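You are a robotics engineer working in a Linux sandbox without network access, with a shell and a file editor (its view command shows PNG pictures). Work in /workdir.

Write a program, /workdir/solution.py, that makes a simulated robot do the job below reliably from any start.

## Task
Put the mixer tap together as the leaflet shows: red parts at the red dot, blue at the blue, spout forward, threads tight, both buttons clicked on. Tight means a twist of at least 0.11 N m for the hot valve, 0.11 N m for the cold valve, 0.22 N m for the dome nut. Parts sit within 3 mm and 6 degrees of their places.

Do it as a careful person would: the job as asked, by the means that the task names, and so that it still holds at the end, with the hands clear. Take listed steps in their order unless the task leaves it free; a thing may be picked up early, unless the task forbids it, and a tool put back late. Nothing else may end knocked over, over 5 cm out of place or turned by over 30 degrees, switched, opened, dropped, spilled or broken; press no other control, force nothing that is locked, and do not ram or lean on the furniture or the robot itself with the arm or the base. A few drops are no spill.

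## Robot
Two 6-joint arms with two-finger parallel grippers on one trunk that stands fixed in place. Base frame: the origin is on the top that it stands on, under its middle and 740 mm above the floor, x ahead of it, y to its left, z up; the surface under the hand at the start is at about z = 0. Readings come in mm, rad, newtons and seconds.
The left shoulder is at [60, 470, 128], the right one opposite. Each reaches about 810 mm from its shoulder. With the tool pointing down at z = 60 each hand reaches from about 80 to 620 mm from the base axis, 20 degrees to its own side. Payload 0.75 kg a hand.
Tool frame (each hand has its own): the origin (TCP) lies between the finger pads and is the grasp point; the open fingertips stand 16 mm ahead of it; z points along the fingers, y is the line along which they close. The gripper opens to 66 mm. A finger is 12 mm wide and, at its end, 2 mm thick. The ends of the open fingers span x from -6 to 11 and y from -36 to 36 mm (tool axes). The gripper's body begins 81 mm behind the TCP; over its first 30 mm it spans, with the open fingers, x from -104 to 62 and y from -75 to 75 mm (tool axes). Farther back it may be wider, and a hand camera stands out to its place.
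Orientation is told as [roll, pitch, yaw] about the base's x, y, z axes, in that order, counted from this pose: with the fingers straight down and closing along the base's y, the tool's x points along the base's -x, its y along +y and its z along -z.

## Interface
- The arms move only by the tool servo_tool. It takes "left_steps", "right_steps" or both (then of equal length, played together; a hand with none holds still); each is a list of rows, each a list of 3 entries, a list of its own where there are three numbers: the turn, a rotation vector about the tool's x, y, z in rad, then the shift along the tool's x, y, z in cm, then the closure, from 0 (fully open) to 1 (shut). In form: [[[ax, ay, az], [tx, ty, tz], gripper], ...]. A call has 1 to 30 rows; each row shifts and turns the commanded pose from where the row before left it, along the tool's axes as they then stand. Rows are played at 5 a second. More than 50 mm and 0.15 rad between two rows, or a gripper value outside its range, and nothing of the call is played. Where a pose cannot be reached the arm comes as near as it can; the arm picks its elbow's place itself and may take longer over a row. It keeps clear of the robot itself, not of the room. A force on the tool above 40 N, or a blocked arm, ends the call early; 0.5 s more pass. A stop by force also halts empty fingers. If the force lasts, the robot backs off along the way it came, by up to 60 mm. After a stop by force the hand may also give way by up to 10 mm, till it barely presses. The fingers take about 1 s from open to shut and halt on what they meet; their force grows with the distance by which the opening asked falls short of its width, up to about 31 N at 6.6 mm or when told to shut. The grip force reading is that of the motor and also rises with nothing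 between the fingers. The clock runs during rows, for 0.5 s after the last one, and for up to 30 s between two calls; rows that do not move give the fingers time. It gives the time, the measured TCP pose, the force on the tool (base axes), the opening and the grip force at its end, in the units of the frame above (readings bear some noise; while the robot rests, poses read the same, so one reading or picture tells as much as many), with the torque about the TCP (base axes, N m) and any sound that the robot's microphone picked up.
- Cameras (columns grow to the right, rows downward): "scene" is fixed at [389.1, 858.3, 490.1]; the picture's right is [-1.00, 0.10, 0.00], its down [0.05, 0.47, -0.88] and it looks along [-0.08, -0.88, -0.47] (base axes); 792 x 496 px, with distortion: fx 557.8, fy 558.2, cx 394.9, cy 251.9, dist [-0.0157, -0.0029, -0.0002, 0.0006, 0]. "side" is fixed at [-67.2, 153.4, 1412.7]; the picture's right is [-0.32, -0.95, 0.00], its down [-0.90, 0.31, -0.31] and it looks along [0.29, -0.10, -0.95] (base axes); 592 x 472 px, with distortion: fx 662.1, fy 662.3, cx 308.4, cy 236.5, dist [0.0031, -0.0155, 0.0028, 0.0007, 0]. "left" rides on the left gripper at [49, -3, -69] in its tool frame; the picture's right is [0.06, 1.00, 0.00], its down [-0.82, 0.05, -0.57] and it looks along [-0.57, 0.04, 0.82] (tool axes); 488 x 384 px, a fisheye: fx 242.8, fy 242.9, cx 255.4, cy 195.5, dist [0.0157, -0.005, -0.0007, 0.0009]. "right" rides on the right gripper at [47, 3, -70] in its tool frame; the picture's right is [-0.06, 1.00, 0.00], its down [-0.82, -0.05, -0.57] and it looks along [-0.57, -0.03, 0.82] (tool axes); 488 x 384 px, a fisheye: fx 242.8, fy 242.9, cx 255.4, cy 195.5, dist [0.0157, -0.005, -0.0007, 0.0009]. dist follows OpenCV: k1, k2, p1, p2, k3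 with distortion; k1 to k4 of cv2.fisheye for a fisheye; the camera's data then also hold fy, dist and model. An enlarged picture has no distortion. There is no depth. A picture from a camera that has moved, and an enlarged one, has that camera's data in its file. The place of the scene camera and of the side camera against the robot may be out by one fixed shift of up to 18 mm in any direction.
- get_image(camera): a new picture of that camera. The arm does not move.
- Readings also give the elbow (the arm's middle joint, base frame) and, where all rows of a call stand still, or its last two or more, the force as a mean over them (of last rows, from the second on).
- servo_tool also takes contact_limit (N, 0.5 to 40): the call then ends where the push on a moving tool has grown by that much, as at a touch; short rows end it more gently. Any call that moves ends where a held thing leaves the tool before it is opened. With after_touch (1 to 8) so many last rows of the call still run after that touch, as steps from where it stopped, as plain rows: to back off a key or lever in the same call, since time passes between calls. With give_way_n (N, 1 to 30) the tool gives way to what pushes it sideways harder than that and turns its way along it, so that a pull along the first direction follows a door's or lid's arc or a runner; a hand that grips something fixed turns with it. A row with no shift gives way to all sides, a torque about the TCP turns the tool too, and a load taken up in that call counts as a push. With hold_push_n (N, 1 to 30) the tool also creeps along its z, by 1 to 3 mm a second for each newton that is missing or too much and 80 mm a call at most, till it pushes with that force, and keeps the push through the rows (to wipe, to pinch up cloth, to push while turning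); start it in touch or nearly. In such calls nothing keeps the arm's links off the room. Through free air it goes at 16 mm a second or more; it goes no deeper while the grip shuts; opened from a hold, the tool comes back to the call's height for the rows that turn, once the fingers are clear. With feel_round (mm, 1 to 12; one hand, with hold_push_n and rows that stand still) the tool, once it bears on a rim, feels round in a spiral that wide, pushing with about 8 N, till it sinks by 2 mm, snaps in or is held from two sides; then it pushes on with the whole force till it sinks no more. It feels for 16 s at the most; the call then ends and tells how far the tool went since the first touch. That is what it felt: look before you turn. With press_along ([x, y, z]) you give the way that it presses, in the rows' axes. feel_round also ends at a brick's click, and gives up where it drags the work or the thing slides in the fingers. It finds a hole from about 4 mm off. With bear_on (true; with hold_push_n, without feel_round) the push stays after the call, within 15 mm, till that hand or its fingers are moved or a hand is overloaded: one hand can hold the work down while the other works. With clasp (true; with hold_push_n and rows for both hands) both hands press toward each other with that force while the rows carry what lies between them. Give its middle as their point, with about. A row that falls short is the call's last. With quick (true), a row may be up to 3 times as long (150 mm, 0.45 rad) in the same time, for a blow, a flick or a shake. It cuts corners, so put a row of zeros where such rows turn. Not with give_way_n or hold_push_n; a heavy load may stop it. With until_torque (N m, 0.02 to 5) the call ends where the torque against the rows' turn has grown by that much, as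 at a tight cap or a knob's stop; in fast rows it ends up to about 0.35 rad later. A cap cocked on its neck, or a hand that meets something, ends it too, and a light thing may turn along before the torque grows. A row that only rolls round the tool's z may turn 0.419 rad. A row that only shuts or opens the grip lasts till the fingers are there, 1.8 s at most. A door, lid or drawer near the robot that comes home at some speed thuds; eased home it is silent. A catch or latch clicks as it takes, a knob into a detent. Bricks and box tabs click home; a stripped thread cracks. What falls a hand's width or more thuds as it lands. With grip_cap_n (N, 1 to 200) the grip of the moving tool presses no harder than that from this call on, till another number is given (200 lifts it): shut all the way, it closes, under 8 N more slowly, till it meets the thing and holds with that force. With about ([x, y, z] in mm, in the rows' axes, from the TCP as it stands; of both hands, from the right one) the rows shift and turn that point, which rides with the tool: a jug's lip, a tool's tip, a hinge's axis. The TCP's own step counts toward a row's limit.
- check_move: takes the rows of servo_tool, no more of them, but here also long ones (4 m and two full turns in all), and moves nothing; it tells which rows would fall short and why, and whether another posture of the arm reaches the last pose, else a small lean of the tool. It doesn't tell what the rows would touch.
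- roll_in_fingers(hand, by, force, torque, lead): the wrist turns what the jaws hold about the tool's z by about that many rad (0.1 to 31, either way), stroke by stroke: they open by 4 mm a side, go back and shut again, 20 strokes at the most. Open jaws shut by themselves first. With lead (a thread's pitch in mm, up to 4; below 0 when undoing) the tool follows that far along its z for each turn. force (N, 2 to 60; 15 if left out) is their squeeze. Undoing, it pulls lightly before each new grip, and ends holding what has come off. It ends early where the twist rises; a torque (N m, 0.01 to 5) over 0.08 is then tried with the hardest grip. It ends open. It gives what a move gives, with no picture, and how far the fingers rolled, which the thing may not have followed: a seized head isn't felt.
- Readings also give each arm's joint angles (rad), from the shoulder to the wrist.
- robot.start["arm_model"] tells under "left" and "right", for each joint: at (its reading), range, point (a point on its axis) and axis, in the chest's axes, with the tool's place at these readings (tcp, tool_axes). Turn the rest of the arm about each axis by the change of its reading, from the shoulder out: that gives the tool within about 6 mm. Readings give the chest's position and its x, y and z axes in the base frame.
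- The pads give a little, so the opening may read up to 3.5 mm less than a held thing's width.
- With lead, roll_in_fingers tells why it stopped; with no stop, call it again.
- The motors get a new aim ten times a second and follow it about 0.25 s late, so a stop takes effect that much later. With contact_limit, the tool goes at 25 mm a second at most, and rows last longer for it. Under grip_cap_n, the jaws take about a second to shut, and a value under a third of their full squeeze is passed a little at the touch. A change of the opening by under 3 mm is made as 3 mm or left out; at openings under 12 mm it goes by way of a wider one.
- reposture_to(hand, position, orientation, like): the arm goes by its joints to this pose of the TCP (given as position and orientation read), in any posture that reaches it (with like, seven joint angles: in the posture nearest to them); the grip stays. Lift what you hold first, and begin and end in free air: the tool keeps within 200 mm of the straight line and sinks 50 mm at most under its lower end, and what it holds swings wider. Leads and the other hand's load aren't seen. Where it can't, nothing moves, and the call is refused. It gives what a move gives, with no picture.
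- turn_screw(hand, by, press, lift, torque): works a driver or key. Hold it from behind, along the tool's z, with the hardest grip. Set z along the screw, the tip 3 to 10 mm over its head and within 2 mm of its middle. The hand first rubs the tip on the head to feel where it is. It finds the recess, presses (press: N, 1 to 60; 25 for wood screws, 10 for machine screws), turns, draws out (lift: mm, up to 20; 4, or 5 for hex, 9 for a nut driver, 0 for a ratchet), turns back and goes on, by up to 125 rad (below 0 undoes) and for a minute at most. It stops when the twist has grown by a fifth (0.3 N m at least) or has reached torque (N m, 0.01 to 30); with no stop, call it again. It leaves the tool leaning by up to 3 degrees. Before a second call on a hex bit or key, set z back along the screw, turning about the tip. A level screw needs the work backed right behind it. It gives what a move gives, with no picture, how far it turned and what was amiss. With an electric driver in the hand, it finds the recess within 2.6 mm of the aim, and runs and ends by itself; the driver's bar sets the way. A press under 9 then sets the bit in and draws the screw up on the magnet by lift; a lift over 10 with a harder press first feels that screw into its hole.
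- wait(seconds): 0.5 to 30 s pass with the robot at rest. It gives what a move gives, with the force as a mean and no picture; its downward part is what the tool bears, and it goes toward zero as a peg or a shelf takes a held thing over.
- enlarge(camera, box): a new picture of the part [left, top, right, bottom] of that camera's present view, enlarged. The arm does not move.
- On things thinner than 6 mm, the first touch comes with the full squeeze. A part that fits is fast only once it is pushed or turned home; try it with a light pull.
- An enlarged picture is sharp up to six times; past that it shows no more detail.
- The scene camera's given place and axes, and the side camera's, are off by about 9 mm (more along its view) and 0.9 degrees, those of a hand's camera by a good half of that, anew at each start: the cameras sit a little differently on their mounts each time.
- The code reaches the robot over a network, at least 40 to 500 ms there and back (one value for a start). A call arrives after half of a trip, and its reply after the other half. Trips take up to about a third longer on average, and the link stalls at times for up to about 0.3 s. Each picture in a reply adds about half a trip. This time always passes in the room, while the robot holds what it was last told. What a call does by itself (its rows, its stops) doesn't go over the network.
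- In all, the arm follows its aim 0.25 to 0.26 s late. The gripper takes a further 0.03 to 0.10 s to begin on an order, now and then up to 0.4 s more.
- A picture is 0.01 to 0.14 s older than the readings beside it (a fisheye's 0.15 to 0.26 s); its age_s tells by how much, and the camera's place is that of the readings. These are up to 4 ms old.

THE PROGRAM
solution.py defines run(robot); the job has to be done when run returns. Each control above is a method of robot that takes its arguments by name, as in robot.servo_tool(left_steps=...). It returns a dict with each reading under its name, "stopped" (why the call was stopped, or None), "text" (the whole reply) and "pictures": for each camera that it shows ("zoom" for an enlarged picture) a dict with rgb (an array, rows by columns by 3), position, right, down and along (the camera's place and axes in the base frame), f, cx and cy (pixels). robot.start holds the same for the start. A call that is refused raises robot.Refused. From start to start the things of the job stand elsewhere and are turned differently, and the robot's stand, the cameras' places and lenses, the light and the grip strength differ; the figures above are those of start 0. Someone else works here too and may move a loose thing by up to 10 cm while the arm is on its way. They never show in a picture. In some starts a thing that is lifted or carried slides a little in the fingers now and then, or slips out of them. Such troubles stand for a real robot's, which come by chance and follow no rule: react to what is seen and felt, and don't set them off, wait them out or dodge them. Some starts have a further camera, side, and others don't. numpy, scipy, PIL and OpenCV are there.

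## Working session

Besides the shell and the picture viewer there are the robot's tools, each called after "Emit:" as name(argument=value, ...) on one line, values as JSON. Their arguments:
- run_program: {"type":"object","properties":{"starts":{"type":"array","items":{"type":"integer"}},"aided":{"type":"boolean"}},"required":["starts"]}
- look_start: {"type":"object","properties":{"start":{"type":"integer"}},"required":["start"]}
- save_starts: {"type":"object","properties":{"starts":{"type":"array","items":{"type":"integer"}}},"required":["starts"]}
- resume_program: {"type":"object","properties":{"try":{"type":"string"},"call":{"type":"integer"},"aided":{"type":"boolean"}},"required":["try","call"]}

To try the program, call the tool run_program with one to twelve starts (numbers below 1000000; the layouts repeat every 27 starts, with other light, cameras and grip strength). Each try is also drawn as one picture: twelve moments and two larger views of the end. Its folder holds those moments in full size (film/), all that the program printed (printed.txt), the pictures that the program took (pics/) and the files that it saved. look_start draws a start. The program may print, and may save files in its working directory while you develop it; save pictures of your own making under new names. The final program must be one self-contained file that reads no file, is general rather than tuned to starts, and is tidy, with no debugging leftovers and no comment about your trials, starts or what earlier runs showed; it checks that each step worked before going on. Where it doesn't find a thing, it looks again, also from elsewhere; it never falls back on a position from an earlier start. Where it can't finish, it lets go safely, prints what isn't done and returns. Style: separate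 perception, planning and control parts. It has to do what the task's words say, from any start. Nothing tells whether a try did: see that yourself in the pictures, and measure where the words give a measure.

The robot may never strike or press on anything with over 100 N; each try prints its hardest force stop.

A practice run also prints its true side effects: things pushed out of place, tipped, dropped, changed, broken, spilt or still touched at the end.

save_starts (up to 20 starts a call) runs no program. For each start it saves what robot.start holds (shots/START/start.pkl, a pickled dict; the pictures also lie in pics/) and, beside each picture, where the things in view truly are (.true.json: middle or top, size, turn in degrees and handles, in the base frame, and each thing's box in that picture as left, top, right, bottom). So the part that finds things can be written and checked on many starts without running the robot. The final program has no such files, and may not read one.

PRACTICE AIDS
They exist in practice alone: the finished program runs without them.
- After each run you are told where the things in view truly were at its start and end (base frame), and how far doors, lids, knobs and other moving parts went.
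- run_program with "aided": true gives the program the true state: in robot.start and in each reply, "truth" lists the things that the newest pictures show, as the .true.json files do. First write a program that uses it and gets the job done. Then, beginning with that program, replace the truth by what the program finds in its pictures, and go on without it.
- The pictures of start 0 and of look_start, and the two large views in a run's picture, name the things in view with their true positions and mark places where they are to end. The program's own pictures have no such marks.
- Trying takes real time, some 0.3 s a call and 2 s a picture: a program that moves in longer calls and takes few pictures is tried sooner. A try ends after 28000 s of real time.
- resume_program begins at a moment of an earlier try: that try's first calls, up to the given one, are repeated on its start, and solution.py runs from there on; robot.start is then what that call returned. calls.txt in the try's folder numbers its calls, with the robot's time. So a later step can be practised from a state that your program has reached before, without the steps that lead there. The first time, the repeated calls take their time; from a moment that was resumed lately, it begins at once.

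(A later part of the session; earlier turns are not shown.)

```bash
cd /workdir && cat src/h_look.py
```

```text
# ======================================================================================
# Control: taking the hands where they have to go, and their cameras where they have to look
# ======================================================================================


class Crew:
    """The two arms in the scene; one works while the other waits aside."""

    def __init__(self, robot):
        self.arms = [Arm(robot, hand) for hand in ("left", "right")]
        self.scene = Scene([arm.model for arm in self.arms])
        self.parked = set()

    def travel(self, arm, goal):
        for other in self.arms:
            if other is not arm:
                self.park(other)
        self.parked.discard(arm)
        self._go(arm, goal)

    def park(self, arm):
        if arm not in self.parked:
            self._go(arm, frame(TOOL_DOWN, (260, arm.side * 430, 280)))
            self.parked.add(arm)

    def _go(self, arm, goal):
        load = (arm.part, arm.held) if arm.part else None
        hand = loaded_hand(max(arm.opening, FULL_OPENING * (1 - arm.closure)), load)
        path = plan_path(arm.model, arm.joints, arm.model.joints_for(goal), self.scene.obstacles(arm.part), hand)
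        arm.sweep(timed(path, 0.8 if load else 1.0))

    def face(self, arms, point, distance, tilt=0.0, spin=0.0, off=0.2):
        """Turns the camera of whichever of these arms does it best on a point; gives that arm."""
        obstacles = self.scene.obstacles()
        options = [(*plan_view(arm.model, obstacles, np.array(point, float), distance, tilt, spin, off), arm)
                   for arm in arms]
        _, pose, arm = min(options, key=lambda option: option[0] + 0.7 * (option[2] in self.parked))
        if pose is None:
            return None
        arm.spread(FULL_OPENING)
        self.travel(arm, pose)
        return arm


class Lookout:
    """Keeps the scene up to date with what the hands' cameras show."""

    CALIBRATION_VIEWS = [(330, 0.6, 0.0, 0.35), (270, 0.3, 1.2, 0.5), (250, 0.0, 2.4, 0.35), (260, 0.55, 0.0, 0.7),
                         (250, 0.0, -2.4, 0.35)]

    def __init__(self, crew):
        self.crew, self.scene = crew, crew.scene

    def overviews(self, arm, crosswise=False):
        """Pictures from above that cover this arm's half of the table."""
        places = ((300, 150), (300, 330), (330, 480), (480, 60)) if crosswise else ((150, 280), (330, 320), (490, 300))
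        for x, y in places:
            point = np.array([x, y * arm.side, 0.0])
            spin = wrap(crosswise * np.pi / 2 - heading(point - arm.model.shoulder), np.pi)
            if self.crew.face([arm], point, 360, 0.0, spin):
                yield arm.look()

    def find_body(self, pictures):
        for picture in pictures:
            fit = find_body(picture, self.scene.tap())
            if fit.score > 0.5 and fit.support > 130:
                self.scene.body, self.scene.lost = flat(fit.pose), False
                return
        raise Trouble("the tap body is not to be seen")

    def body_views(self):
        for spin in (0.0, 1.5):
            for arm in self.crew.arms:
                for x in (330, 200, 460):
                    if self.crew.face([arm], (x, 0, 0), 400, 0.3, spin):
                        yield arm.look()

    def calibrate(self):
        """Finds the body, and from several views of it learns where each hand and its camera truly are."""
        self.find_body(chain((arm.look() for arm in self.crew.arms), self.body_views()))
        calibration = Calibration([arm.model for arm in self.crew.arms], self.scene.body)
        for arm in self.crew.arms:
            seen = 0
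            for count, (distance, tilt, spin, off) in enumerate(self.CALIBRATION_VIEWS * 2):
                if seen == len(self.CALIBRATION_VIEWS):
                    break
                if not self.crew.face([arm], self.scene.body[:3, 3] + 60 * EZ, distance + 8 * count, tilt, spin, off):
                    continue
                picture = arm.look()
                fit = best_fit(picture, BODY, [self.scene.body], firmness(30, 10), 40)
                fit = fit if fit.score > 0.55 else max(fit, find_body(picture), key=lambda fit: fit.merit)
                if fit.score > 0.45 and fit.support > 100:
                    calibration.add(arm.model, picture.pose, fit, arm.joints)
                    seen += 1
                fingers = fit_fingers(picture, arm.opening, arm.pose)
                if fingers.score > 0.75:
                    calibration.add(arm.model, picture.pose, fingers)
                calibration.solve()
                self.scene.body = calibration.body
            if seen < 3:
                raise Trouble(f"the {arm.hand} camera does not see the tap body")

    def map_table(self, crosswise=False):
        """Finds the mats and the leaflet; gives the pictures."""
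        halves = {arm.side: list(self.overviews(arm, crosswise)) for arm in self.crew.arms}
        pictures = halves[1] + halves[-1]
        fits = {BOARDS[side]: find_board(halves[side], side) for side in BOARDS}
        for shape, fit in {**fits, LEAFLET: find_leaflet(pictures)}.items():
            if fit.score > 0.5:
                self.scene.furniture[shape] = flat(fit.pose)
        return pictures

    def screen(self, without=None):
        return [Shape().include(self.scene.tap(without), self.scene.body, 0)]

    def inspect(self, point, spin=0.0):
        """Takes a close look at a place, and notes the part that lies there."""
        arm = self.crew.face(self.crew.arms, point, 250, 0.3, spin)
        if arm is None:
            return None
        close, loose, sightings = arm.look(point, 60), self.scene.loose(), []
        screens = self.screen() if norm((point - self.scene.body[:3, 3])[:2]) < 230 else ()
        for kind, colour in dict.fromkeys(part.sort for part in loose):
            alike = [part for part in loose if part.sort == (kind, colour)]
            if kind is SPOUT and alike[0].pose is not None:
                continue
            picture, reach = (arm.look(), 40) if kind is SPOUT else (close, 28)
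            fit = find_part(picture, kind, colour, point, reach, self.scene.settle, screens)
            if fit.score > kind.sure and fit.support > 1.5 * kind.size + 35:
                sightings.append((fit, alike))
        if not sightings:
            return None
        fit, alike = max(sightings, key=lambda sighting: sighting[0].merit)
        part = min(alike, key=lambda part: 25 if part.pose is None else norm((part.pose - fit.pose)[:3, 3]))
        part.pose = fit.pose
        return part

    def examine(self, pictures, wanted, point, spin=0.0, most=30):
        """Inspects what stands out in these pictures, beginning near the point, till the wanted parts are found."""
        mats = [self.scene.furniture[board] for board in BOARDS.values() if board in self.scene.furniture]
        foregrounds = [Foreground(picture, mats, self.scene.placed(*BOARDS.values())) for picture in pictures]
        for _ in range(most):
            spots = [spot for foreground in foregrounds for spot in foreground.spots()]
            if not spots or all(part.pose is not None for part in wanted):
                return
            point = max(spots, key=lambda spot: min(spot[0], 0.4) - norm(spot[1] - point) / 2000
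                        - 0.5 * (abs(spot[1][1]) > 560))[1]
            part = self.inspect(point, spin)
            for foreground in foregrounds:
                foreground.strike(point, 16)
                if part:
                    foreground.cover(part.kind.shape, part.pose)

    def survey(self):
        self.examine(self.map_table(), self.scene.parts, np.array([400.0, -300.0, 0.0]))

    def locate(self, part):
        """Looks for a part, ever farther afield, till it is found."""
        for _ in self._searches(part):
            if part.pose is not None:
                return
        raise Trouble(f"the {part.name} is not to be found")

    def _searches(self, part):
        yield
        last = self.scene.body[:3, 3] if part.last is None else part.last
        if norm((last - self.scene.seat(part)[:3, 3])[:2]) < 40:
            yield self.on_tap(part, 1.0)
        for spin in (0.0, 1.5):
            point = np.array([*last[:2], 0.0])
            arm = self.crew.face(self.crew.arms, point, 370, 0.0, spin, 0.3)
            yield arm and self.examine([arm.look()], [part], point, spin, 5)
        yield self.examine(self.map_table(True), [part], last, 1.5, 12)
        places = apply(self.scene.body, [(x, y, 50) for x in (-115, -58, 0, 58, 115) for y in (-45, 0, 45)])
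        for point in sorted(places, key=lambda point: norm(point - last)):
            yield self.inspect(point)
        for other in self.scene.loose():
            other.pose = None
        yield self.examine(self.map_table(), self.scene.loose(), last, -0.8)

    def see(self, arm, part):
        """A close look at a loose part that the hand has come to."""
        kind, before = part.kind, part.pose
        picture = arm.look() if kind is SPOUT else arm.look(apply(before, kind.centre), kind.size + 20)
        fit = refind_part(picture, kind, [before], firmness((6, 6, 2.5), 8), 16, self.screen())
        if fit.score < kind.sure - 0.08 or not painted(picture, kind, part.colour, fit.pose):
            part.pose, part.last = None, before[:3, 3]
            raise Trouble(f"the {part.name} is not where it was")
        part.pose = kind.like(fit.pose, before)

    def tap(self, arm, centre, radius, hiding=None, pose=None):
        """Finds the body anew from where the hand is, which takes out the arm's own errors there."""
        whole, close = arm.look(), arm.look(centre, radius)
        screens = [] if pose is None else [Shape().include(hiding.kind.shape, pose, 0)]
        fit = fit_tap(whole, close, self.scene.tap(hiding), self.scene.body, screens)
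        if fit.score < 0.48:
            self.scene.lost = True
            raise Trouble("the tap body is not where it was")
        self.scene.body = fit.pose
        return whole, close

    def in_hand(self, arm, picture):
        """How the part sits in the fingers: it may have slid, or swung about the line between them."""
        kind, tool = arm.part.kind, arm.pose
        pads = shift(1.5, 0, TIP - 4)
        poses = [tool @ pads @ turn(EY * swing) @ inverse(pads) @ arm.held for swing in (0, 0.2, -0.2, 0.45, -0.45)]
        fit = refind_part(picture, kind, poses, firmness((3, 1.5, 3), (2.5, 8, 4), tool), 7, self.screen())
        if fit.score < kind.sure - 0.15:
            raise Trouble(f"the {arm.part.name} is not to be seen in the fingers")
        arm.held = kind.like(inverse(tool) @ fit.pose, arm.held)

    def over_tap(self, arm):
        """Where the held part and the tap are, one against the other."""
        whole, close = self.tap(arm, apply(arm.load, EZ * 8), 58, arm.part, arm.load)
        self.in_hand(arm, whole if arm.part.kind is SPOUT else close)

    def on_tap(self, part, spin=0.0):
        """A slanting look for a part that has been let go: on the way to its seat, or else caught on the rim."""
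        kind, expected = part.kind, self.scene.where(part)
        middle = apply(self.scene.seat(part), EZ * (part.clear / 3 + kind.centre[2]))
        arm = self.crew.face(self.crew.arms, middle, 200, 0.75, spin, 0.25)
        if arm is None:
            raise Trouble(f"no camera gets a view of the {part.name}")
        yaw = 0.0 if expected is None else heading(self.scene.lie(part, expected)[:3, 0])
        whole, close = self.tap(arm, middle, 45 + part.clear / 3, part, expected)
        picture, screens = whole if kind is SPOUT else close, self.screen(part)
        seat = self.scene.seat(part) @ turn(EZ * yaw)
        turns = {VALVE: (0, 0.35, -0.35), SPOUT: (0, 0.15, -0.15), HANDLE: (0, 0.5, -0.5)}.get(kind, (0,))
        poses = [seat @ frame(about_z(by), EZ * z) for z in np.arange(0, part.clear + 3, 2) for by in turns]
        fit = slide_part(picture, kind, poses, screens)
        if fit.score < kind.sure:
            poses = [seat @ shift(z=z) @ turn(tilt * level(k * np.pi / 3)) for z in {0, part.entry, part.clear}
                     for tilt, count in ((0, 1), (0.3, 6)) for k in range(count)]
            fit = max(fit, refind_part(picture, kind, poses, firmness(5, 10), 18, screens), key=lambda fit: fit.merit)
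        part.mounted, part.last = None, seat[:3, 3]
        part.pose = fit.pose if fit.score > kind.sure - 0.1 and fit.support > 30 else None

    def turned(self, arm, part):
        """A quick look at a threaded part between the open fingers."""
        picture = arm.look(apply(part.pose, part.kind.centre), part.kind.size + 12)
        poses = [part.pose @ turn(EZ * by) for by in ((0, 0.35, -0.35) if part.kind.folds else (0,))]
        fit = refind_part(picture, part.kind, poses, firmness(3, (1, 1, 10)), 5, self.screen())
        if fit.score > 0.4:
            part.pose = fit.pose

    def spout_heading(self, spout):
        """How far the mounted spout is swung from forward."""
        middle = apply(self.scene.where(spout), (60, 0, 30))
        for spin in (0.0, 1.2, -1.2):
            arm = self.crew.face(self.crew.arms, middle, 230, 0.0, spin, 0.1)
            if arm is None:
                continue
            whole, _ = self.tap(arm, middle, 120, spout, self.scene.where(spout))
            poses = [self.scene.where(spout), *spun(self.scene.seat(spout), 72, self.scene.body[:3, 3])]
            fit = refind_part(whole, SPOUT, poses, firmness(0.7, (1, 1, 10)), 2, self.screen(spout))
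            if fit.score > 0.35:
                error = heading(self.scene.lie(spout, fit.pose)[:3, 0])
                spout.mounted = spout.seat @ turn(EZ * error)
                return error
        raise Trouble("the spout is not to be seen")
```

```bash
cd /workdir && cat src/i_job.py && cat dev/logger.py
```

```text
# ======================================================================================
# Control: the job
# ======================================================================================


class Fitter:
    """Puts the tap together, checking each step and trying it again if it did not work."""

    ATTEMPTS = 8
    PECKS = [np.zeros(3), np.zeros(3), *(1.4 * level(k * 2.1 + k // 3) for k in range(6))]
    WRIST_BACK, WRIST_ON = -2.45, 2.7

    def __init__(self, robot):
        self.troubles = (Trouble, robot.Refused)
        self.crew = Crew(robot)
        self.scene, self.eyes = self.crew.scene, Lookout(self.crew)
        self.planner = Planner(self.scene, self.crew.arms)

    def run(self):
        try:
            self.persist(self.eyes.calibrate)
            self.persist(self.eyes.survey)
            self.persist(self.draw_in)
            for part in self.scene.parts:
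                self.persist(self.install, part)
                if part.kind is NUT:
                    self.persist(self.aim_spout)
            self.persist(self.aim_spout)
        except self.troubles as trouble:
            print(f"Giving up: {trouble}")
        self.stand_clear()
        left = [part.name for part in self.scene.parts if not part.done]
        print("Not done: " + ", ".join(left) if left else "The tap is put together.")

    def persist(self, step, *arguments):
        for attempt in range(self.ATTEMPTS):
            try:
                if attempt:
                    self.recover()
                return step(*arguments)
            except self.troubles as trouble:
                if attempt == self.ATTEMPTS - 1:
                    raise
                print(f"Trying again: {trouble}")

    def recover(self):
        """Notes what has been dropped, and takes the hands off the work."""
        for arm in self.crew.arms:
            if arm in self.crew.parked:
                continue
            arm.relax()
            if arm.part and not GRIPS[arm.part.kind].fits(arm.opening):
                arm.part.last, arm.part = arm.load[:3, 3], None
            if arm.part:
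                self.lift(arm)
            elif arm.pose[2, 3] < 185:
                arm.grip(arm.opening + 10 if arm.closure == 1 else arm.opening)
                arm.move(backed(arm.pose, STANDOFF))
        if self.scene.lost and not self.holder():
            self.eyes.find_body(self.eyes.body_views())
        elif self.scene.lost:
            self.set_down(self.holder())
            self.eyes.find_body(self.eyes.body_views())

    def stand_clear(self):
        for step in (self.recover, lambda: self.holder() and self.set_down(self.holder()),
                     *(lambda arm=arm: self.crew.park(arm) for arm in self.crew.arms)):
            try:
                step()
            except self.troubles as trouble:
                print(f"While standing clear: {trouble}")

    def holder(self):
        return next((arm for arm in self.crew.arms if arm.part), None)

    # ---- taking and letting go

    def approach(self, arm, tool, grasp, standoff=STANDOFF):
        arm.spread(grasp.opening)
        self.crew.travel(arm, backed(tool, standoff))

    def close_on(self, arm, tool, grip):
        arm.move(backed(tool, 18))
        arm.trim(EZ * 18, tool[:3, 3], 0.8, 3)
        arm.move(tool, 8, learn=False)
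        short = (tool - arm.pose)[:3, 3] @ tool[:3, 2]
        if short > 1.2:
            arm.move(backed(tool, -short), 8, learn=False)
        arm.grip(0)
        if not grip.fits(arm.opening):
            raise Trouble("the fingers did not close on it")

    def let_go(self, arm, grip, distance=STANDOFF):
        arm.relax()
        if arm.part:
            arm.part.pose, arm.part = arm.load, None
        arm.grip(grip.width + 12)
        arm.move(backed(arm.pose, distance), 10)

    def lift(self, arm):
        """Raises the held part off the ground, or off the tap."""
        lie = self.scene.lie(arm.part, arm.load)
        rise = arm.part.clear + 12 - lie[2, 3] if norm(lie[:2, 3]) < 25 else min(35, 110 - arm.load[2, 3])
        if rise > 0:
            arm.move(moved(arm.pose, EZ * rise), 8)

    def pick(self, arm, part, grasp):
        planned = self.scene.settle(part.kind, part.pose, 4)
        self.approach(arm, planned @ grasp.pose, grasp)
        self.eyes.see(arm, part)
        pose = self.scene.settle(part.kind, part.pose, 4)
        change = difference(planned, pose)
        if norm(change[:3]) > 10 or norm(change[3:]) > 0.2:
            raise Trouble(f"the {part.name} lies otherwise than was planned for")
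        self.close_on(arm, (moved(part.pose, EZ * (pose - part.pose)[2, 3] / 2)) @ grasp.pose, GRIPS[part.kind])
        arm.part, arm.held, part.pose = part, inverse(arm.pose) @ part.pose, None
        arm.held[1, 3] -= apply(arm.held, EZ * grasp.hold[0])[1]
        self.lift(arm)

    def set_down(self, arm):
        part, obstacles = arm.part, self.scene.obstacles(arm.part)
        spots = self.planner.free_spots(part, obstacles, arm.load[:3, 3])
        _, pose = self.planner.setting_down(arm, part, arm.held, spots, obstacles)
        if pose is None:
            raise Trouble(f"there is no room to set the {part.name} down")
        self.crew.travel(arm, moved(pose @ inverse(arm.held), EZ * 30))
        self.eyes.in_hand(arm, arm.look() if part.kind is SPOUT else arm.look(apply(arm.load, part.kind.centre), 50))
        arm.move(moved(pose @ inverse(arm.held), EZ * 8), 8)
        arm.move(moved(pose @ inverse(arm.held), EZ * -4), 4, learn=False)
        self.let_go(arm, GRIPS[part.kind])

    def fetch(self, part):
        """Takes the part, or one like it, in a grip that can mount it; sets it down otherwise first if none can."""
        for _ in range(4):
            alike = [other for other in self.scene.loose() if other.sort == part.sort and other.pose is not None]
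            if not alike:
                self.eyes.locate(part)
                alike = [part]
            on_tap = part.pose is not None and norm(self.scene.lie(part, part.pose)[:2, 3]) < 25
            (cost, choice), source = min(((self.planner.mounting(part, other), other) for other in ([part] if on_tap else alike)),
                                         key=lambda option: option[0][0])
            part.pose, source.pose = source.pose, part.pose
            part.last, source.last = source.last, part.last
            staged_cost, staged = self.planner.staging(part) if cost > 10 else (np.inf, None)
            if cost < staged_cost + 3:
                self.pick(choice[0], part, choice[1])
                return choice[0]
            if staged is None:
                break
            self.pick(staged[0], part, staged[1])
            self.set_down(staged[0])
            self.eyes.see(staged[0], part)
        part.pose, part.last = None, part.pose[:3, 3]
        raise Trouble(f"no hand can take the {part.name} to its place")

    # ---- mounting

    def draw_in(self):
        """Slides the bare body to where both hands reach it well."""
        goal = self.planner.body_goal()
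        if goal is self.scene.body:
            return
        _, choice = self.planner.take(BODY, self.scene.body, COLLAR_GRIP.from_above, self.scene.obstacles(BODY),
                                      lambda arm, grasp: approach_cost(arm.model, goal @ grasp.pose, 85), 85)
        if choice is None:
            return
        arm, grasp = choice
        self.approach(arm, self.scene.body @ grasp.pose, grasp, 85)
        self.eyes.tap(arm, apply(self.scene.body, EZ * 90), 60)
        self.close_on(arm, self.scene.body @ grasp.pose, COLLAR_GRIP)
        held, way = inverse(arm.pose) @ self.scene.body, (goal - self.scene.body)[:3, 3] * [1, 1, 0]
        self.scene.lost = True
        arm.drag(arm.pose[:3, 3] + way)
        arm.relax()
        self.scene.body, self.scene.lost = flat(arm.pose @ held), False
        self.let_go(arm, COLLAR_GRIP, 85)
        self.eyes.tap(arm, apply(self.scene.body, EZ * 90), 60)

    def install(self, part):
        if self.holder() or part.pose is None or not self.started(part):
            arm = self.holder() or self.fetch(part)
            self.offer(arm, part)
            self.eyes.on_tap(part)
        if part.torque and self.started(part):
            self.screw(part)
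            self.eyes.on_tap(part)
        if part.pose is None:
            raise Trouble(f"the {part.name} is not on the tap")
        lie = self.scene.lie(part, part.pose)
        if lie[2, 3] > 2.2 or norm(lie[:2, 3]) > 2.5 or tilt_of(lie) > 0.1:
            raise Trouble(f"the {part.name} is not in its seat")
        part.mounted, part.pose, part.done = part.seat @ frame(about_z(heading(lie[:3, 0]))), None, True

    def started(self, part):
        """Whether a threaded part stands on its thread."""
        if not part.torque or part.pose is None:
            return False
        lie = self.scene.lie(part, part.pose)
        return lie[2, 3] < part.entry - 2 and norm(lie[:2, 3]) < 4 and tilt_of(lie) < 0.15

    def offer(self, arm, part):
        """Brings the held part over its seat, finds the way in, lets it down and lets go."""
        _, pose = self.planner.seating(arm, part, arm.held, self.scene.obstacles(part))
        if pose is None:
            self.set_down(arm)
            raise Trouble(f"the {part.name} has to be taken otherwise")
        spin = frame(self.scene.lie(part, pose))

        def at(height):
            return self.scene.seat(part) @ shift(z=height) @ spin @ inverse(arm.held)

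        self.crew.travel(arm, at(part.clear + 20))
        self.eyes.over_tap(arm)
        for offset in self.PECKS:
            arm.move(at(part.clear + 6), 8)
            if part.clear > part.entry:
                arm.move(at(part.entry + 5), 6)
            self.eyes.over_tap(arm)
            seat = self.scene.seat(part)
            arm.trim(apply(arm.held, part.mouth), apply(seat, part.mouth + EZ * part.entry) + offset)
            depth = self.scene.lie(part, arm.load)[2, 3] - part.entry + 11
            arm.move(moved(arm.pose, -depth * seat[:3, 2]), 3, learn=False)
            self.eyes.in_hand(arm, arm.look() if part.kind is SPOUT else arm.look(apply(arm.load, EZ * 12), 45))
            lie = self.scene.lie(part, arm.load)
            if lie[2, 3] < part.entry - 3.5 and tilt_of(lie) < 0.15:
                break
        else:
            raise Trouble(f"the {part.name} does not go on")
        if lie[2, 3] > 4:
            arm.move(at(4 if part.torque else -1), 5, learn=False)
        self.press(arm, part)
        self.let_go(arm, GRIPS[part.kind], max(STANDOFF, part.clear + 5))

    def press(self, arm, part):
        for force in np.arange(min(4, part.force), part.force + 1, 4):
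            clicks = arm.clicks
            stopped = arm.push(-EZ * force, arm.held[:3, 3])
            if stopped or arm.clicks > clicks:
                break

    def screw(self, part):
        """Turns a part home from above, stroke by stroke, till its twist is reached."""
        grip, seat = TURNING_GRIPS[part.kind], self.scene.seat(part)
        lie = self.scene.lie(part, part.pose)
        part.pose = seat @ frame(about_z(heading(lie[:3, 0])), EZ * lie[2, 3])
        _, choice = self.planner.take(part.kind.shape, part.pose, grip.from_above, self.scene.obstacles(part), rise=55)
        if choice is None:
            raise Trouble(f"no hand reaches the {part.name} from above")
        arm, grasp = choice

        def start():
            tools = [part.pose @ grasp.pose for grasp in grip.from_above]
            return min(tools, key=lambda tool: abs(arm.model.wrist_for(tool) - self.WRIST_BACK))

        self.approach(arm, start(), grasp, 55)
        self.eyes.turned(arm, part)
        arm.move(backed(start(), 8))
        for stroke in range(10):
            arm.roll(arm.model.wrist_for(start()) - arm.wrist)
            self.eyes.turned(arm, part)
            tool = start()
            arm.move(tool, 8)
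            arm.trim(np.zeros(3), tool[:3, 3])
            arm.grip(0)
            if not grip.fits(arm.opening):
                raise Trouble(f"the fingers did not close on the {part.name}")
            held = inverse(arm.pose) @ part.pose
            arm.push(-2 * EZ)
            far = self.scene.lie(part, part.pose)[2, 3] > 4.5
            tight = (arm.roll(self.WRIST_ON - arm.wrist, 0.3 if far else 0.1, until_torque=part.torque / 2)
                     and self.tighten(arm, part.torque))
            part.pose = arm.pose @ held
            arm.relax()
            arm.grip(grip.width + 14)
            if tight:
                return arm.move(backed(arm.pose, 55))
        raise Trouble(f"the {part.name} does not come tight")

    def tighten(self, arm, torque):
        for _ in range(30):
            if arm.wrist > 3.0 or arm.roll(0.015):
                break
            if arm.twist > torque:
                return True
        return False

    def aim_spout(self):
        """Swings the spout by its outlet till it points forward."""
        spout = next(part for part in self.scene.parts if part.kind is SPOUT)
        spout.done = False
        for _ in range(4):
            error = self.eyes.spout_heading(spout)
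            if abs(error) < 0.045:
                spout.done = True
                return
            pose = self.scene.where(spout)
            _, choice = self.planner.take(SPOUT.shape, pose, OUTLET_GRIP.from_above, self.scene.obstacles(spout),
                                          lambda arm, grasp: approach_cost(arm.model, self.scene.seat(spout) @ grasp.pose))
            if choice is None:
                raise Trouble("no hand reaches the spout")
            arm, grasp = choice
            self.approach(arm, pose @ grasp.pose, grasp)
            self.close_on(arm, pose @ grasp.pose, OUTLET_GRIP)
            held = inverse(arm.pose) @ pose
            steps = int(abs(error) / 0.04) + 1
            for k in range(steps):
                arm.move(pose @ turn(-EZ * error * (k + 1) / steps) @ inverse(held), 4, learn=False)
            self.let_go(arm, OUTLET_GRIP)
        raise Trouble("the spout does not stay forward")


def run(robot):
    Fitter(robot).run()


# ---------------------------------------------------------------- development logging
import os, time, pickle, traceback, copy
np.set_printoptions(precision=1, suppress=True, linewidth=200)
class _Rec:
    def __init__(s, robot):
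        s._r, s.start, s.Refused, s.n, s.t, s.t0, s.calls = robot, robot.start, robot.Refused, 0, 0, time.time(), []
    def __getattr__(s, k):
        f = getattr(s._r, k)
        def call(**kw):
            try: r = f(**kw)
            except s.Refused as e:
                _log('REFUSED', k, e); raise
            s.n += 1; s.t = r.get('time_s', s.t)
            if k == 'servo_tool': s.calls.append((s.n, kw, {a: b for a, b in r.items() if a not in ('pictures', 'truth', 'text')}))
            if r.get('heard'): _log('HEARD', r['heard'])
            if r.get('stopped'): _log('STOPPED', r['stopped'][:100])
            for p in r.get('pictures', {}).values(): p['n'] = s.n
            return r
        return call
_R = None; _F = None; _FITS = []
def _log(*a):
    with open('log.txt', 'a') as f: print(f'[{_R.n} {_R.t:.0f}s]', *a, file=f)
def print(*a, _p=print, **k):
    _p(*a, **k)
    if not k: _log('PRINT', *a)
def _d6(a, b): return difference(a, b) * [1, 1, 1, 57.3, 57.3, 57.3]
def _shot(pic, shape, fit, name, screens=()):
    im = np.ascontiguousarray(pic.rgb[:, :, ::-1]); c = Contour(pic, shape, fit.pose, screens)
    for u in c.pixels: cv2.circle(im, (int(u[0] * 16), int(u[1] * 16)), 9, (0, 255, 0), -1, cv2.LINE_AA, 4)
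    cv2.putText(im, f'{pic.n} {name} {fit.score:.2f}', (3, 18), 0, 0.6, (0, 255, 255), 2)
    os.makedirs('fits', exist_ok=True); cv2.imwrite(f'fits/{pic.n:04d}_{name.replace(" ", "_")}.jpg', im, [1, 85])
def _bare(p):
    q = dict(p.__dict__); q['rgb'] = None; q['_tones'] = {}; q['_directions'] = {}; q['screen'] = q['screen'] and q['screen'].__dict__; return q
def _wrap(owner, name):
    def deco(f):
        old = getattr(owner, name) if owner else globals()[name]
        new = lambda *a, **k: f(old, *a, **k)
        setattr(owner, name, new) if owner else globals().__setitem__(name, new)
    return deco
@_wrap(Picture, '__init__')
def _(old, s, data, *a): old(s, data, *a); s.n = data.get('n', 0)
@_wrap(None, 'refind_part')
def _(old, pic, kind, poses, prior, reach, screens=(), *a, **k):
    f = old(pic, kind, poses, prior, reach, screens, *a, **k); _shot(pic, kind.shape, f, kind.name, screens)
    _FITS.append(('refind', _bare(pic), kind.name, poses, prior, reach, [x.__dict__ for x in screens], f.pose))
    _log('   fit', kind.name, f'{f.score:.2f} {f.support:.0f}', _d6(poses[0], f.pose)); return f
@_wrap(None, 'slide_part')
def _(old, pic, kind, poses, screens):
    f = old(pic, kind, poses, screens); _shot(pic, kind.shape, f, 'slide ' + kind.name, screens)
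    _FITS.append(('slide', _bare(pic), kind.name, poses, [x.__dict__ for x in screens], f.pose))
    _log('   slide', kind.name, f'{f.score:.2f} {f.support:.0f}', _d6(poses[0], f.pose)); return f
@_wrap(Arm, 'sweep')
def _(old, a, path): old(a, path); _log('   sweep', a.hand[0], len(path), 'off', _d6(a.model.tool(path[-1]), a.pose), 'mrad', ((a.joints - path[-1]) * 1000).round())
@_wrap(Arm, 'lean')
def _(old, a, j, rows):
    r = old(a, j, rows)
    if rows == 4: _log('  drag', a.pose[:3, 3], _state(a))
    return r
_SEEN = []
@_wrap(None, 'find_part')
def _(old, pic, kind, colour, point, *a):
    f = old(pic, kind, colour, point, *a); _SEEN.append((f, kind, pic, colour, point)); return f
@_wrap(Lookout, 'inspect')
def _(old, s, point, *a):
    _SEEN.clear(); p = old(s, point, *a); _SEEN.sort(key=lambda x: -x[0].merit)
    _log('inspect', point, '->', p and (p.name, p.pose[:3, 3], round(tilt_of(p.pose) * 57)), [f'{x[1].name} {x[0].score:.2f} {x[0].support:.0f}' for x in _SEEN[:3]])
    x = next((x for x in _SEEN if p and x[1] is p.kind), _SEEN and _SEEN[0])
    if x: _shot(x[2], x[1].shape, x[0], ('' if p else 'NO ') + x[1].name); _FITS.append(('find', _bare(x[2]), x[1].name, x[3], x[4], x[0].pose))
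    return p
@_wrap(None, 'fit_tap')
def _(old, whole, close, tap, body, screens=()):
    f = old(whole, close, tap, body, screens); _shot(close, tap, f, 'tap', screens)
    _FITS.append(('tap', _bare(whole), _bare(close), tap.__dict__, body, [x.__dict__ for x in screens], f.pose))
    _log('   tap', f'{f.score:.2f} {f.support:.0f}', _d6(body, f.pose), 'at', f.pose[:3, 3]); return f
def _state(a):
    s = f"{a.hand[0]} w{a.opening} F{a.reply[a.hand + '_force']}"
    if a.part:
        L = _F.scene.lie(a.part, a.load); s += f' lie {L[:3, 3]} tilt {tilt_of(L) * 57:.1f} yaw {heading(L[:3, 0]) * 57:.0f}'
    return s
for _n in ('in_hand',):
    @_wrap(Lookout, _n)
    def _(old, s, arm, *a): old(s, arm, *a); _log('  in hand', _state(arm))
@_wrap(Lookout, 'on_tap')
def _(old, s, p, *a):
    old(s, p, *a); L = None if p.pose is None else s.scene.lie(p, p.pose)
    _log('  on tap', p.name, L is not None and f'{L[:3, 3]} tilt {tilt_of(L) * 57:.1f} yaw {heading(L[:3, 0]) * 57:.0f}')
@_wrap(Lookout, 'spout_heading')
def _(old, s, p): r = old(s, p); _log('  spout heading', round(r * 57.3, 1)); return r
@_wrap(Arm, 'push')
def _(old, a, force, *x, **k):
    r = old(a, force, *x, **k)
    if norm(force): _log('  push', norm(force), _state(a))
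    return r
@_wrap(Arm, 'trim')
def _(old, a, point, goal, *x): old(a, point, goal, *x); _log('  trim', (goal - apply(a.pose, point))[:2], _state(a))
@_wrap(Arm, 'grip')
def _(old, a, w): old(a, w); _log('  grip', round(w), _state(a))
@_wrap(Arm, 'roll')
def _(old, a, angle, *x, **k):
    r = old(a, angle, *x, **k)
    if k or abs(angle) < 0.1: _log(f"  roll {angle:.2f} wrist {a.wrist:.2f} twist {a.twist:.2f} z {a.pose[2, 3]:.1f} w {a.opening}")
    return r
@_wrap(Fitter, 'close_on')
def _(old, s, arm, tool, grip): old(s, arm, tool, grip); _log('  closed off by', _d6(tool, arm.pose))
@_wrap(Fitter, 'pick')
def _(old, s, arm, p, g):
    _log(' pick', p.name, arm.hand, 'at', p.pose[:3, 3], 'tilt', round(tilt_of(p.pose) * 57), 'hold', g.hold, 'lean', round(g.lean * 57.3), 'open', g.opening); old(s, arm, p, g)
for _n in ('draw_in', 'install', 'set_down', 'screw', 'aim_spout', 'recover', 'offer'):
    @_wrap(Fitter, _n)
    def _(old, s, *a, n=_n):
        _log('=====' if n == 'install' else '==', n, *[getattr(x, 'name', '') for x in a], f'real {time.time() - _R.t0:.0f}'); return old(s, *a)
@_wrap(Lookout, 'locate')
def _(old, s, p): _log('== locate', p.name, p.last); return old(s, p)
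def run(robot):
    global _R, _F
    _R = _Rec(robot); _F = Fitter(_R)
    try:
        #HOOK
        _F.run()
    except Exception: print(traceback.format_exc()[-900:])
    pickle.dump(dict(fits=_FITS, calls=_R.calls, errors=[a.model.errors for a in _F.crew.arms], body=_F.scene.body), open('log.pkl', 'wb'))
    print(f'calls {_R.n} real {time.time() - _R.t0:.0f} s')
```

```bash
cd /workdir && cat src/e_kin.py && cat src/c_models.py
```

```text
# ======================================================================================
# Planning: kinematics
# ======================================================================================

JOINTS = [0, 1, 3, 4, 5, 6]  # the readings list a seventh joint that does not move


class Kinematics:
    """One arm as its readings describe it: waist, shoulder, elbow and a ball wrist."""

    def __init__(self, start, hand):
        model = start["arm_model"][hand]
        points, at = np.array(model["point"], float), np.array(model["at"])
        self.limits = np.array(model["range"])[JOINTS]
        self.shoulder = points[1] + np.round(start["chest position"])
        self.signs = np.where([True, False, False, True, False, True], np.sign(model["axis"][0][2]), 1.0)
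        self.upper, self.fore = norm(points[3] - points[1]), norm(points[5] - points[3])
        self.hand = norm(model["tcp"] - points[5])
        self.crook = np.arctan2((points[3] - points[1]) @ level(at[0] * self.signs[0]), points[3, 2] - points[1, 2]) - at[1]

    def chain(self, joints):
        """Elbow, wrist, tool pose and the six joint axes."""
        waist, shoulder, elbow, roll, pitch, twist = joints * self.signs
        plane = about_z(waist)
        elbow_at = self.shoulder + self.upper * plane @ about_y(shoulder + self.crook)[:, 2]
        forearm = plane @ about_y(shoulder + elbow) @ about_z(roll)
        wrist_at = elbow_at + self.fore * forearm[:, 2]
        tool = forearm @ about_y(pitch) @ about_z(twist)
        axes = np.array([EZ, plane[:, 1], plane[:, 1], forearm[:, 2], forearm[:, 1], tool[:, 2]])
        return elbow_at, wrist_at, frame(tool, wrist_at + self.hand * tool[:, 2]), axes * self.signs[:, None]

    def forward(self, joints):
        return self.chain(joints)[2]

    def jacobian(self, joints):
        elbow, wrist, tool, axes = self.chain(joints)
        pivots = np.array([self.shoulder, self.shoulder, elbow, wrist, wrist, wrist])
        return np.vstack([np.cross(axes, tool[:3, 3] - pivots).T, axes.T])

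    def sag(self, joints):
        """By how much (rad) the arm's weight bends each joint."""
        elbow, wrist, tool, axes = self.chain(joints)
        hand = tool[:3, 3] - wrist
        levers = [0 * EZ, 31 * (elbow - self.shoulder) + 28 * (wrist - self.shoulder), 27 * (wrist - elbow),
                  33 * hand, 15 * hand, 0 * EZ]
        return (np.cross(levers, -EZ) * axes).sum(1) * 1e-6

    def backward(self, pose, near=None):
        """Joint angles with the elbow up, as near to those given as can be; out of reach the arm is stretched."""
        reach = pose[:3, 3] - self.hand * pose[:3, 2] - self.shoulder
        waist, span = heading(reach), norm(reach)
        bend = np.arccos(np.clip((span ** 2 - self.upper ** 2 - self.fore ** 2) / (2 * self.upper * self.fore), -1, 1))
        rise = np.arctan2(np.hypot(reach[0], reach[1]), reach[2])
        rise -= np.arctan2(self.fore * np.sin(bend), self.upper + self.fore * np.cos(bend))
        wrist = (about_z(waist) @ about_y(rise + bend)).T @ pose[:3, :3]
        pitch = np.arctan2(np.hypot(wrist[0, 2], wrist[1, 2]), wrist[2, 2])
        roll, twist = np.arctan2(wrist[1, 2], wrist[0, 2]), np.arctan2(wrist[2, 1], -wrist[2, 0])
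        joints = np.array([waist, rise - self.crook, bend + self.crook, roll, pitch, twist]) * self.signs
        if near is None:
            return joints
        other = joints * [1, 1, 1, 1, -1, 1] + [0, 0, 0, np.pi, 0, np.pi]
        return min((near + wrap(option - near) for option in (joints, other)), key=lambda option: norm(option - near))


def read_pose(reply, hand):
    return frame(Rotation.from_euler("xyz", reply[hand + "_orientation"]).as_matrix() @ TOOL_DOWN,
                 reply[hand + "_position"])


class ArmModel(Kinematics):
    """An arm as it truly is: the errors are six joint offsets, the foot's shift and the camera's mounting."""

    SPREAD = np.array([0.012, 0.012, 0.015, 0.04, 0.04, 0.04, 5, 5, 5, 6, 6, 6, 0.012, 0.012, 0.012])

    def __init__(self, start, hand):
        super().__init__(start, hand)
        self.lens = Picture(start["pictures"][hand])
        self.told_mount = inverse(read_pose(start, hand)) @ self.lens.told
        self.errors = np.zeros(15)

    def tool(self, joints):
        return moved(self.forward(joints + self.errors[:6]), self.errors[6:9])

    def mount(self):
        return nudged(self.told_mount, self.errors[9:])

    def camera(self, joints):
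        return self.tool(joints) @ self.mount()

    def joints_for(self, pose, near=None):
        near = None if near is None else near + self.errors[:6]
        return self.backward(moved(pose, -self.errors[6:9]), near) - self.errors[:6]

    def wrist_for(self, pose):
        """The last joint's angle at this pose, counted the way that tightens a screw."""
        return self.joints_for(pose)[5] * self.signs[5]

    def ease(self, joints):
        """How far (rad) these joints are from their stops, a stretched elbow and a straight wrist."""
        room = np.minimum(joints - self.limits[:, 0], self.limits[:, 1] - joints)
        return min(room.min() - 0.04, joints[2] + self.errors[2] - self.crook - 0.25, joints[4] - 0.3,
                   2.2 - abs(joints[3]))


class Calibration:
    """Fits both arms' errors and the place of the tap body to all that the hands' cameras saw of it."""

    def __init__(self, models, body):
        self.models = models
        self.places = [np.array([body[0, 3], body[1, 3], heading(body[:3, 0])])]  # more, if it is moved meanwhile
        self.sights = []

    @staticmethod
    def body_at(place):
        return frame(about_z(place[2]), (place[0], place[1], 0))

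    @property
    def body(self):
        return self.body_at(self.places[-1])

    def add(self, model, camera, fit, joints=None):
        """Notes a fit of the body or, without joints, one of the hand's own fingers."""
        known = sum(sight[0] is model and sight[1] is not None for sight in self.sights)
        if joints is not None and norm((fit.pose - self.body)[:2, 3]) > (60, 30, 18)[min(known, 2)]:
            self.places.append(np.array([fit.pose[0, 3], fit.pose[1, 3], heading(fit.pose[:3, 0])]))
        axes = np.kron(np.eye(2), camera[:3, :3])
        floor = firmness(0.3, 0.3) if joints is None else firmness(0.7, 0.25)
        spread = np.linalg.inv(axes.T @ fit.information @ axes + firmness(100, 60)) + np.linalg.inv(floor)
        weight = np.linalg.cholesky(np.linalg.inv(spread)).T
        self.sights.append((model, joints, len(self.places) - 1, inverse(camera) @ fit.pose, weight))

    def _residuals(self, values):
        for k, model in enumerate(self.models):
            model.errors = values[15 * k:15 * k + 15]
        self.places = list(values[15 * len(self.models):].reshape(-1, 3))
        rows = [model.errors / model.SPREAD for model in self.models]
        for model, joints, place, seen, weight in self.sights:
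            expected = (inverse(model.mount()) if joints is None
                        else inverse(model.camera(joints)) @ self.body_at(self.places[place]))
            rows.append(weight @ difference(expected, seen))
        return np.concatenate(rows)

    def solve(self):
        values = np.concatenate([model.errors for model in self.models] + self.places)
        fixed = 15 * len(self.models)
        for _ in range(3):
            residuals = self._residuals(values)
            rates = np.column_stack([self._residuals(values + step) - residuals
                                     for step in 1e-5 * np.eye(len(values))]) / 1e-5
            misfits = (residuals[fixed:].reshape(-1, 6) ** 2).mean(1)
            weighted = rates.T * np.r_[np.ones(fixed), np.repeat(1 / (1 + misfits / 4), 6)]
            values = values - np.linalg.solve(weighted @ rates + 1e-6 * np.eye(len(values)), weighted @ residuals)
        return np.sqrt((self._residuals(values)[fixed:].reshape(-1, 6) ** 2).mean(1))
# ======================================================================================
# Perception: what the things look like (mm; a part's origin is the middle of its foot)
# ======================================================================================

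PORT_X, PORT_Z, COLLAR_Z, POST_Z, DOT_Y, DOT_Z = 90.0, 81.4, 74.4, 135.0, -43.0, 37.5
BOARD_Z, BOARD_HALF = 8.0, np.array([160.0, 120.0])
LEAFLET_WIDTH = 420.0
TIP = 16.0  # the fingertips' lead over the TCP
FULL_OPENING = 66.0


def body_shape():
    """The red dot lies at -x, the blue one at +x, both on the front side, -y."""
    shape = Shape(2.5)
    shape.hull(box_corners((-139.5, 139.5), (-59.5, 59.5), (0, 35.3)))
    shape.hull(box_corners((-114, 114), (-24, 24), (30, 59)))
    for side in (-1, 1):
        shape.line((-130, side * 59.8, 35.6), (130, side * 59.8, 35.6), (0, side, 1), 0.7, 60)
        shape.line((side * 139.8, -52, 35.6), (side * 139.8, 52, 35.6), (side, 0, 1), 0.7, 24)
        shape.circle(10.95, DOT_Z, shift(side * PORT_X, DOT_Y), weight=1.5)
        port = shift(side * PORT_X)
        shape.lathe([(18.95, 61), (18.95, PORT_Z)], port, [1], bore=10.1).mouth(11.85, PORT_Z, 10.4, 1.6, port)
    shape.lathe([(21, 61), (21, COLLAR_Z)], rims=[1])
    shape.lathe([(13.3, COLLAR_Z), (13.3, POST_Z - 1), (12, POST_Z)], rims=[1, 2], bore=8.1).mouth(9.45, POST_Z, 8.4, 1.1)
    for z in (85.5, 108.4):
        shape.circle(13.6, z, outward=(1, 0))
    return shape


def finger_corners(opening, side):
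    gap = opening / 2
    corners = [(-3, 0, TIP), (7.1, 0, TIP), (-3, 1.5, TIP), (7.1, 1.5, TIP), (16.1, 22, -30), (-20, 22, -30),
               (-29, 7.4, -55), (26, 7.4, -52), (-29, 27, -55), (26, 27, -52), (-20, 27, -81), (20, 27, -81),
               (-20, 8, -81), (20, 8, -81)]
    return np.array([(x, side * (gap + y), z) for x, y, z in corners])


def fingers_shape(opening):
    """The two fingers in the tool's frame, with the edges that the hand's camera sees against the room."""
    shape = Shape()
    for side in (-1, 1):
        corners = finger_corners(opening, side)
        shape.line(corners[3], corners[4], (1, side, 0), 1, 30)
        shape.line(corners[0], corners[6], (-1, -side, 0), 1, 40)
        shape.line(corners[0] + EX, corners[1] - EX, EZ, 1.5, 8)
    return shape


def fingers_screen(opening):
    shape = Shape()
    for side in (-1, 1):
        corners = finger_corners(opening, side)
        grown = corners + 0.5 * np.sign(corners - corners[:4].mean(0))
        shape.hull(grown[:7]).hull(np.vstack([grown[4:], [(12, side * (opening / 2 + 3), -12)]]))
    return shape


def hand_shape(opening):
    """All of the hand that could touch something."""
    shape = Shape()
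    for side in (-1, 1):
        corners = finger_corners(opening, side)
        shape.hull(corners[:8]).hull(corners[4:])
    shape.hull(box_corners((-22, 22), (-78, 78), (-112, -81)))
    shape.hull(box_corners((20, 63), (-20, 20), (-112, -73)))
    shape.hull(box_corners((-120, -20), (-24, 24), (-145, -91)))
    return shape.hull(box_corners((-35, 35), (-35, 35), (-230, -112)))


def board_shape(side):
    """The mat on the robot's left (side 1) or right, with its cups and pegs; x runs away from the robot."""
    shape = Shape(6.0).hull(box_corners((-160, 160), (-120, 120), (0, BOARD_Z - 0.3)))
    for sign in (-1, 1):
        shape.line((-148, sign * 120, BOARD_Z), (148, sign * 120, BOARD_Z), (0, sign, 1))
        shape.line((sign * 160, -108, BOARD_Z), (sign * 160, 108, BOARD_Z), (sign, 0, 1))
    for x, y, radius, top in FIXTURES[side]:
        shape.include(Shape(3.0).lathe([(radius, BOARD_Z), (radius, top)], rims=[1]), shift(x, y))
    return shape


def leaflet_shape(depth=140.0):
    """The sheet leans back along x from the middle of its lower edge."""
    half, top = LEAFLET_WIDTH / 2, np.array([depth, 0, 262.0])
    shape = Shape(6.0).hull(np.vstack([box_corners((0.5, 195), (-half, half), (0,)), top + half * EY, top - half * EY]))
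    for side in (-1, 1):
        shape.line((0, side * half, 0), top + side * half * EY, (-1, side, 1))
    return shape.line((0, -half, 0), (0, half, 0), (-1, 0, 1))


def capped(profile, hollow, groove=None, hole=None):
    """A turned part with a hollow of this radius in its foot."""
    shape = Shape(1.0).lathe(profile).circle(hollow, 0, outward=(0, -1), weight=1.5)
    if groove:
        shape.circle(np.interp(groove, *np.transpose(profile)[::-1]), groove, outward=(1, 0), weight=0.6)
    if hole:
        shape.circle(hole, profile[-1][1], weight=1.5)
    return shape


def ring_shape():
    shape = Shape(1.0).lathe([(20, 0), (20, 4.5)], bore=13.7).mouth(15.05, 4.5, 14.0, 0.75)
    return shape.circle(14.0, 0.75, outward=(-2, -0.5)).circle(15.05, 0, outward=(0, -1))


def valve_shape():
    shape = Shape(1.0).lathe([(8.3, 0), (9.7, 1.2), (9.7, 11), (9.7, 19.8)], rims=[0, 1, 2])
    shape.prism([level(np.pi / 6 + k * np.pi / 3)[:2] * 12.7 for k in range(6)], 19.8, 31.8)
    return shape.lathe([(7.9, 31.8), (7.9, 37.8)]).lathe([(3.95, 37.8), (3.95, 73), (3, 74)], rims=[0, 2])


def check_valve_shape():
    shape = Shape(1.0).lathe([(6.8, 0), (8, 1.2), (8, 45.9), (7, 47)], weight=0.7)
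    for z in (6.0, 8.3, 36.5, 38.9):
        shape.circle(8.15, z, outward=(1, 0))
    return shape


def handle_shape():
    shape = capped([(11, 0), (11, 19), (10, 20)], 4.5, hole=4.5)
    arm = [(4.7, 10.5), (3.4, 19), (5.45, 22.8), (5.45, 27), (2, 29.5)]
    for k in range(4):
        shape.lathe(arm, along(level(k * np.pi / 2), (0, 0, 12)), rims=())
    return shape


def spout_shape():
    """The sleeve stands on the origin and the spout points along x."""
    shape = Shape(1.5).lathe([(20, 0), (20, 38)], bore=13.9).mouth(14.7, 38, 14.2, 0.5).circle(16, 0, outward=(0, -1))
    bends = [(20, 0, 17.3), (58, 0, 17.3), (116, 0, 77), (147, 0, 77)]
    for a, b in zip(bends, bends[1:]):
        shape.rod(a, b, 8.4)
    return shape.rod((150, 0, 74), (150, 0, 56), 8.4).lathe([(10.5, 35), (10.5, 56)], shift(150))


class Kind:
    """A sort of part. It looks the same after a turn of 360 / folds degrees; no folds means that it is round.

    stances: the ways in which it can lie, each a turn and the number of headings to try it in.
    sure: the share of its outline that has to show. paint: the share of it that has to show its colour.
    marks: the points of it that catch the eye."""

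    def __init__(self, name, shape, stances, sure, folds=0, paint=0.0, marks=None):
        self.name, self.shape, self.sure, self.folds, self.paint = name, shape, sure, folds, paint
        self.cloud = shape.cloud(4.0)
        self.centre = (self.cloud.min(0) + self.cloud.max(0)) / 2 * [folds == 1, 0, 1]
        self.size = np.linalg.norm(self.cloud - self.centre, axis=1).max()
        self.marks = np.array(marks or [self.centre], float)
        self.rests = [self.resting(about_z(2 * np.pi * k / count) @ rot(vector))
                      for vector, count in stances for k in range(count)]

    def like(self, pose, other):
        """Of the poses that put the part in the same place as this one, the one that is turned most like the other."""
        spin = heading((inverse(pose) @ other)[:3, 0])
        return pose @ turn(EZ * (spin - wrap(spin, 2 * np.pi / self.folds) if self.folds else spin))

    def resting(self, rotation):
        """The pose with this turn, its middle over the origin and its lowest point at height zero."""
        return frame(rotation, np.r_[-(rotation @ self.centre)[:2], -(self.cloud @ rotation[2]).min()])


UPRIGHT, LEANING, LYING, UPTURNED = (0, 0, 0), (0, 0.33, 0), (0, np.pi / 2, 0), (0, np.pi, 0)
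CAP_STANCES = [(UPRIGHT, 1), (LEANING, 8), (LYING, 16), (UPTURNED, 1)]
FIXTURES = {1: [(20, -60, 14.5, 20), (-43, 40, 12.5, 20), (105, 36, 17, 16)],
            -1: [(20, 60, 14.5, 20), (35, -80, 13, 20), (-115, -80, 9, 42), (105, -36, 17, 16)]}
BODY = body_shape()
LEAFLET = leaflet_shape()
BOARDS = {side: board_shape(side) for side in FIXTURES}
VALVE = Kind("valve", valve_shape(), [(UPRIGHT, 5), (LYING, 24)], 0.55, 6, 0.08, [(0, 0, 18), (0, 0, 55)])
CHECK_VALVE = Kind("check valve", check_valve_shape(), [(UPRIGHT, 1), (LYING, 24)], 0.55, paint=0.3)
RING = Kind("ring", ring_shape(), [(UPRIGHT, 1), (LEANING, 8)], 0.68)
SPOUT = Kind("spout", spout_shape(), [(UPRIGHT, 32), ((0, 0.26, 0), 32), ((1.5, 0, 0), 32), ((-1.5, 0, 0), 32)], 0.45, 1,
             marks=[(0, 0, 19), (75, 0, 35), (140, 0, 65)])
NUT = Kind("nut", capped([(20.05, 0), (20.05, 29), (15, 34)], 14.5, 26.3), CAP_STANCES, 0.62)
SHROUD = Kind("shroud", capped([(19, 0), (18.05, 24), (15, 27)], 15, 19.4, 4.6), CAP_STANCES, 0.62)
HANDLE = Kind("handle", handle_shape(), [(UPRIGHT, 7), (UPTURNED, 7)], 0.45, 4)
BUTTON = Kind("button", capped([(9, 0), (9, 10.9), (7, 12.9)], 4.5, 6.0), CAP_STANCES + [((0, 0.65, 0), 8)], 0.62,
              paint=0.45)
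```

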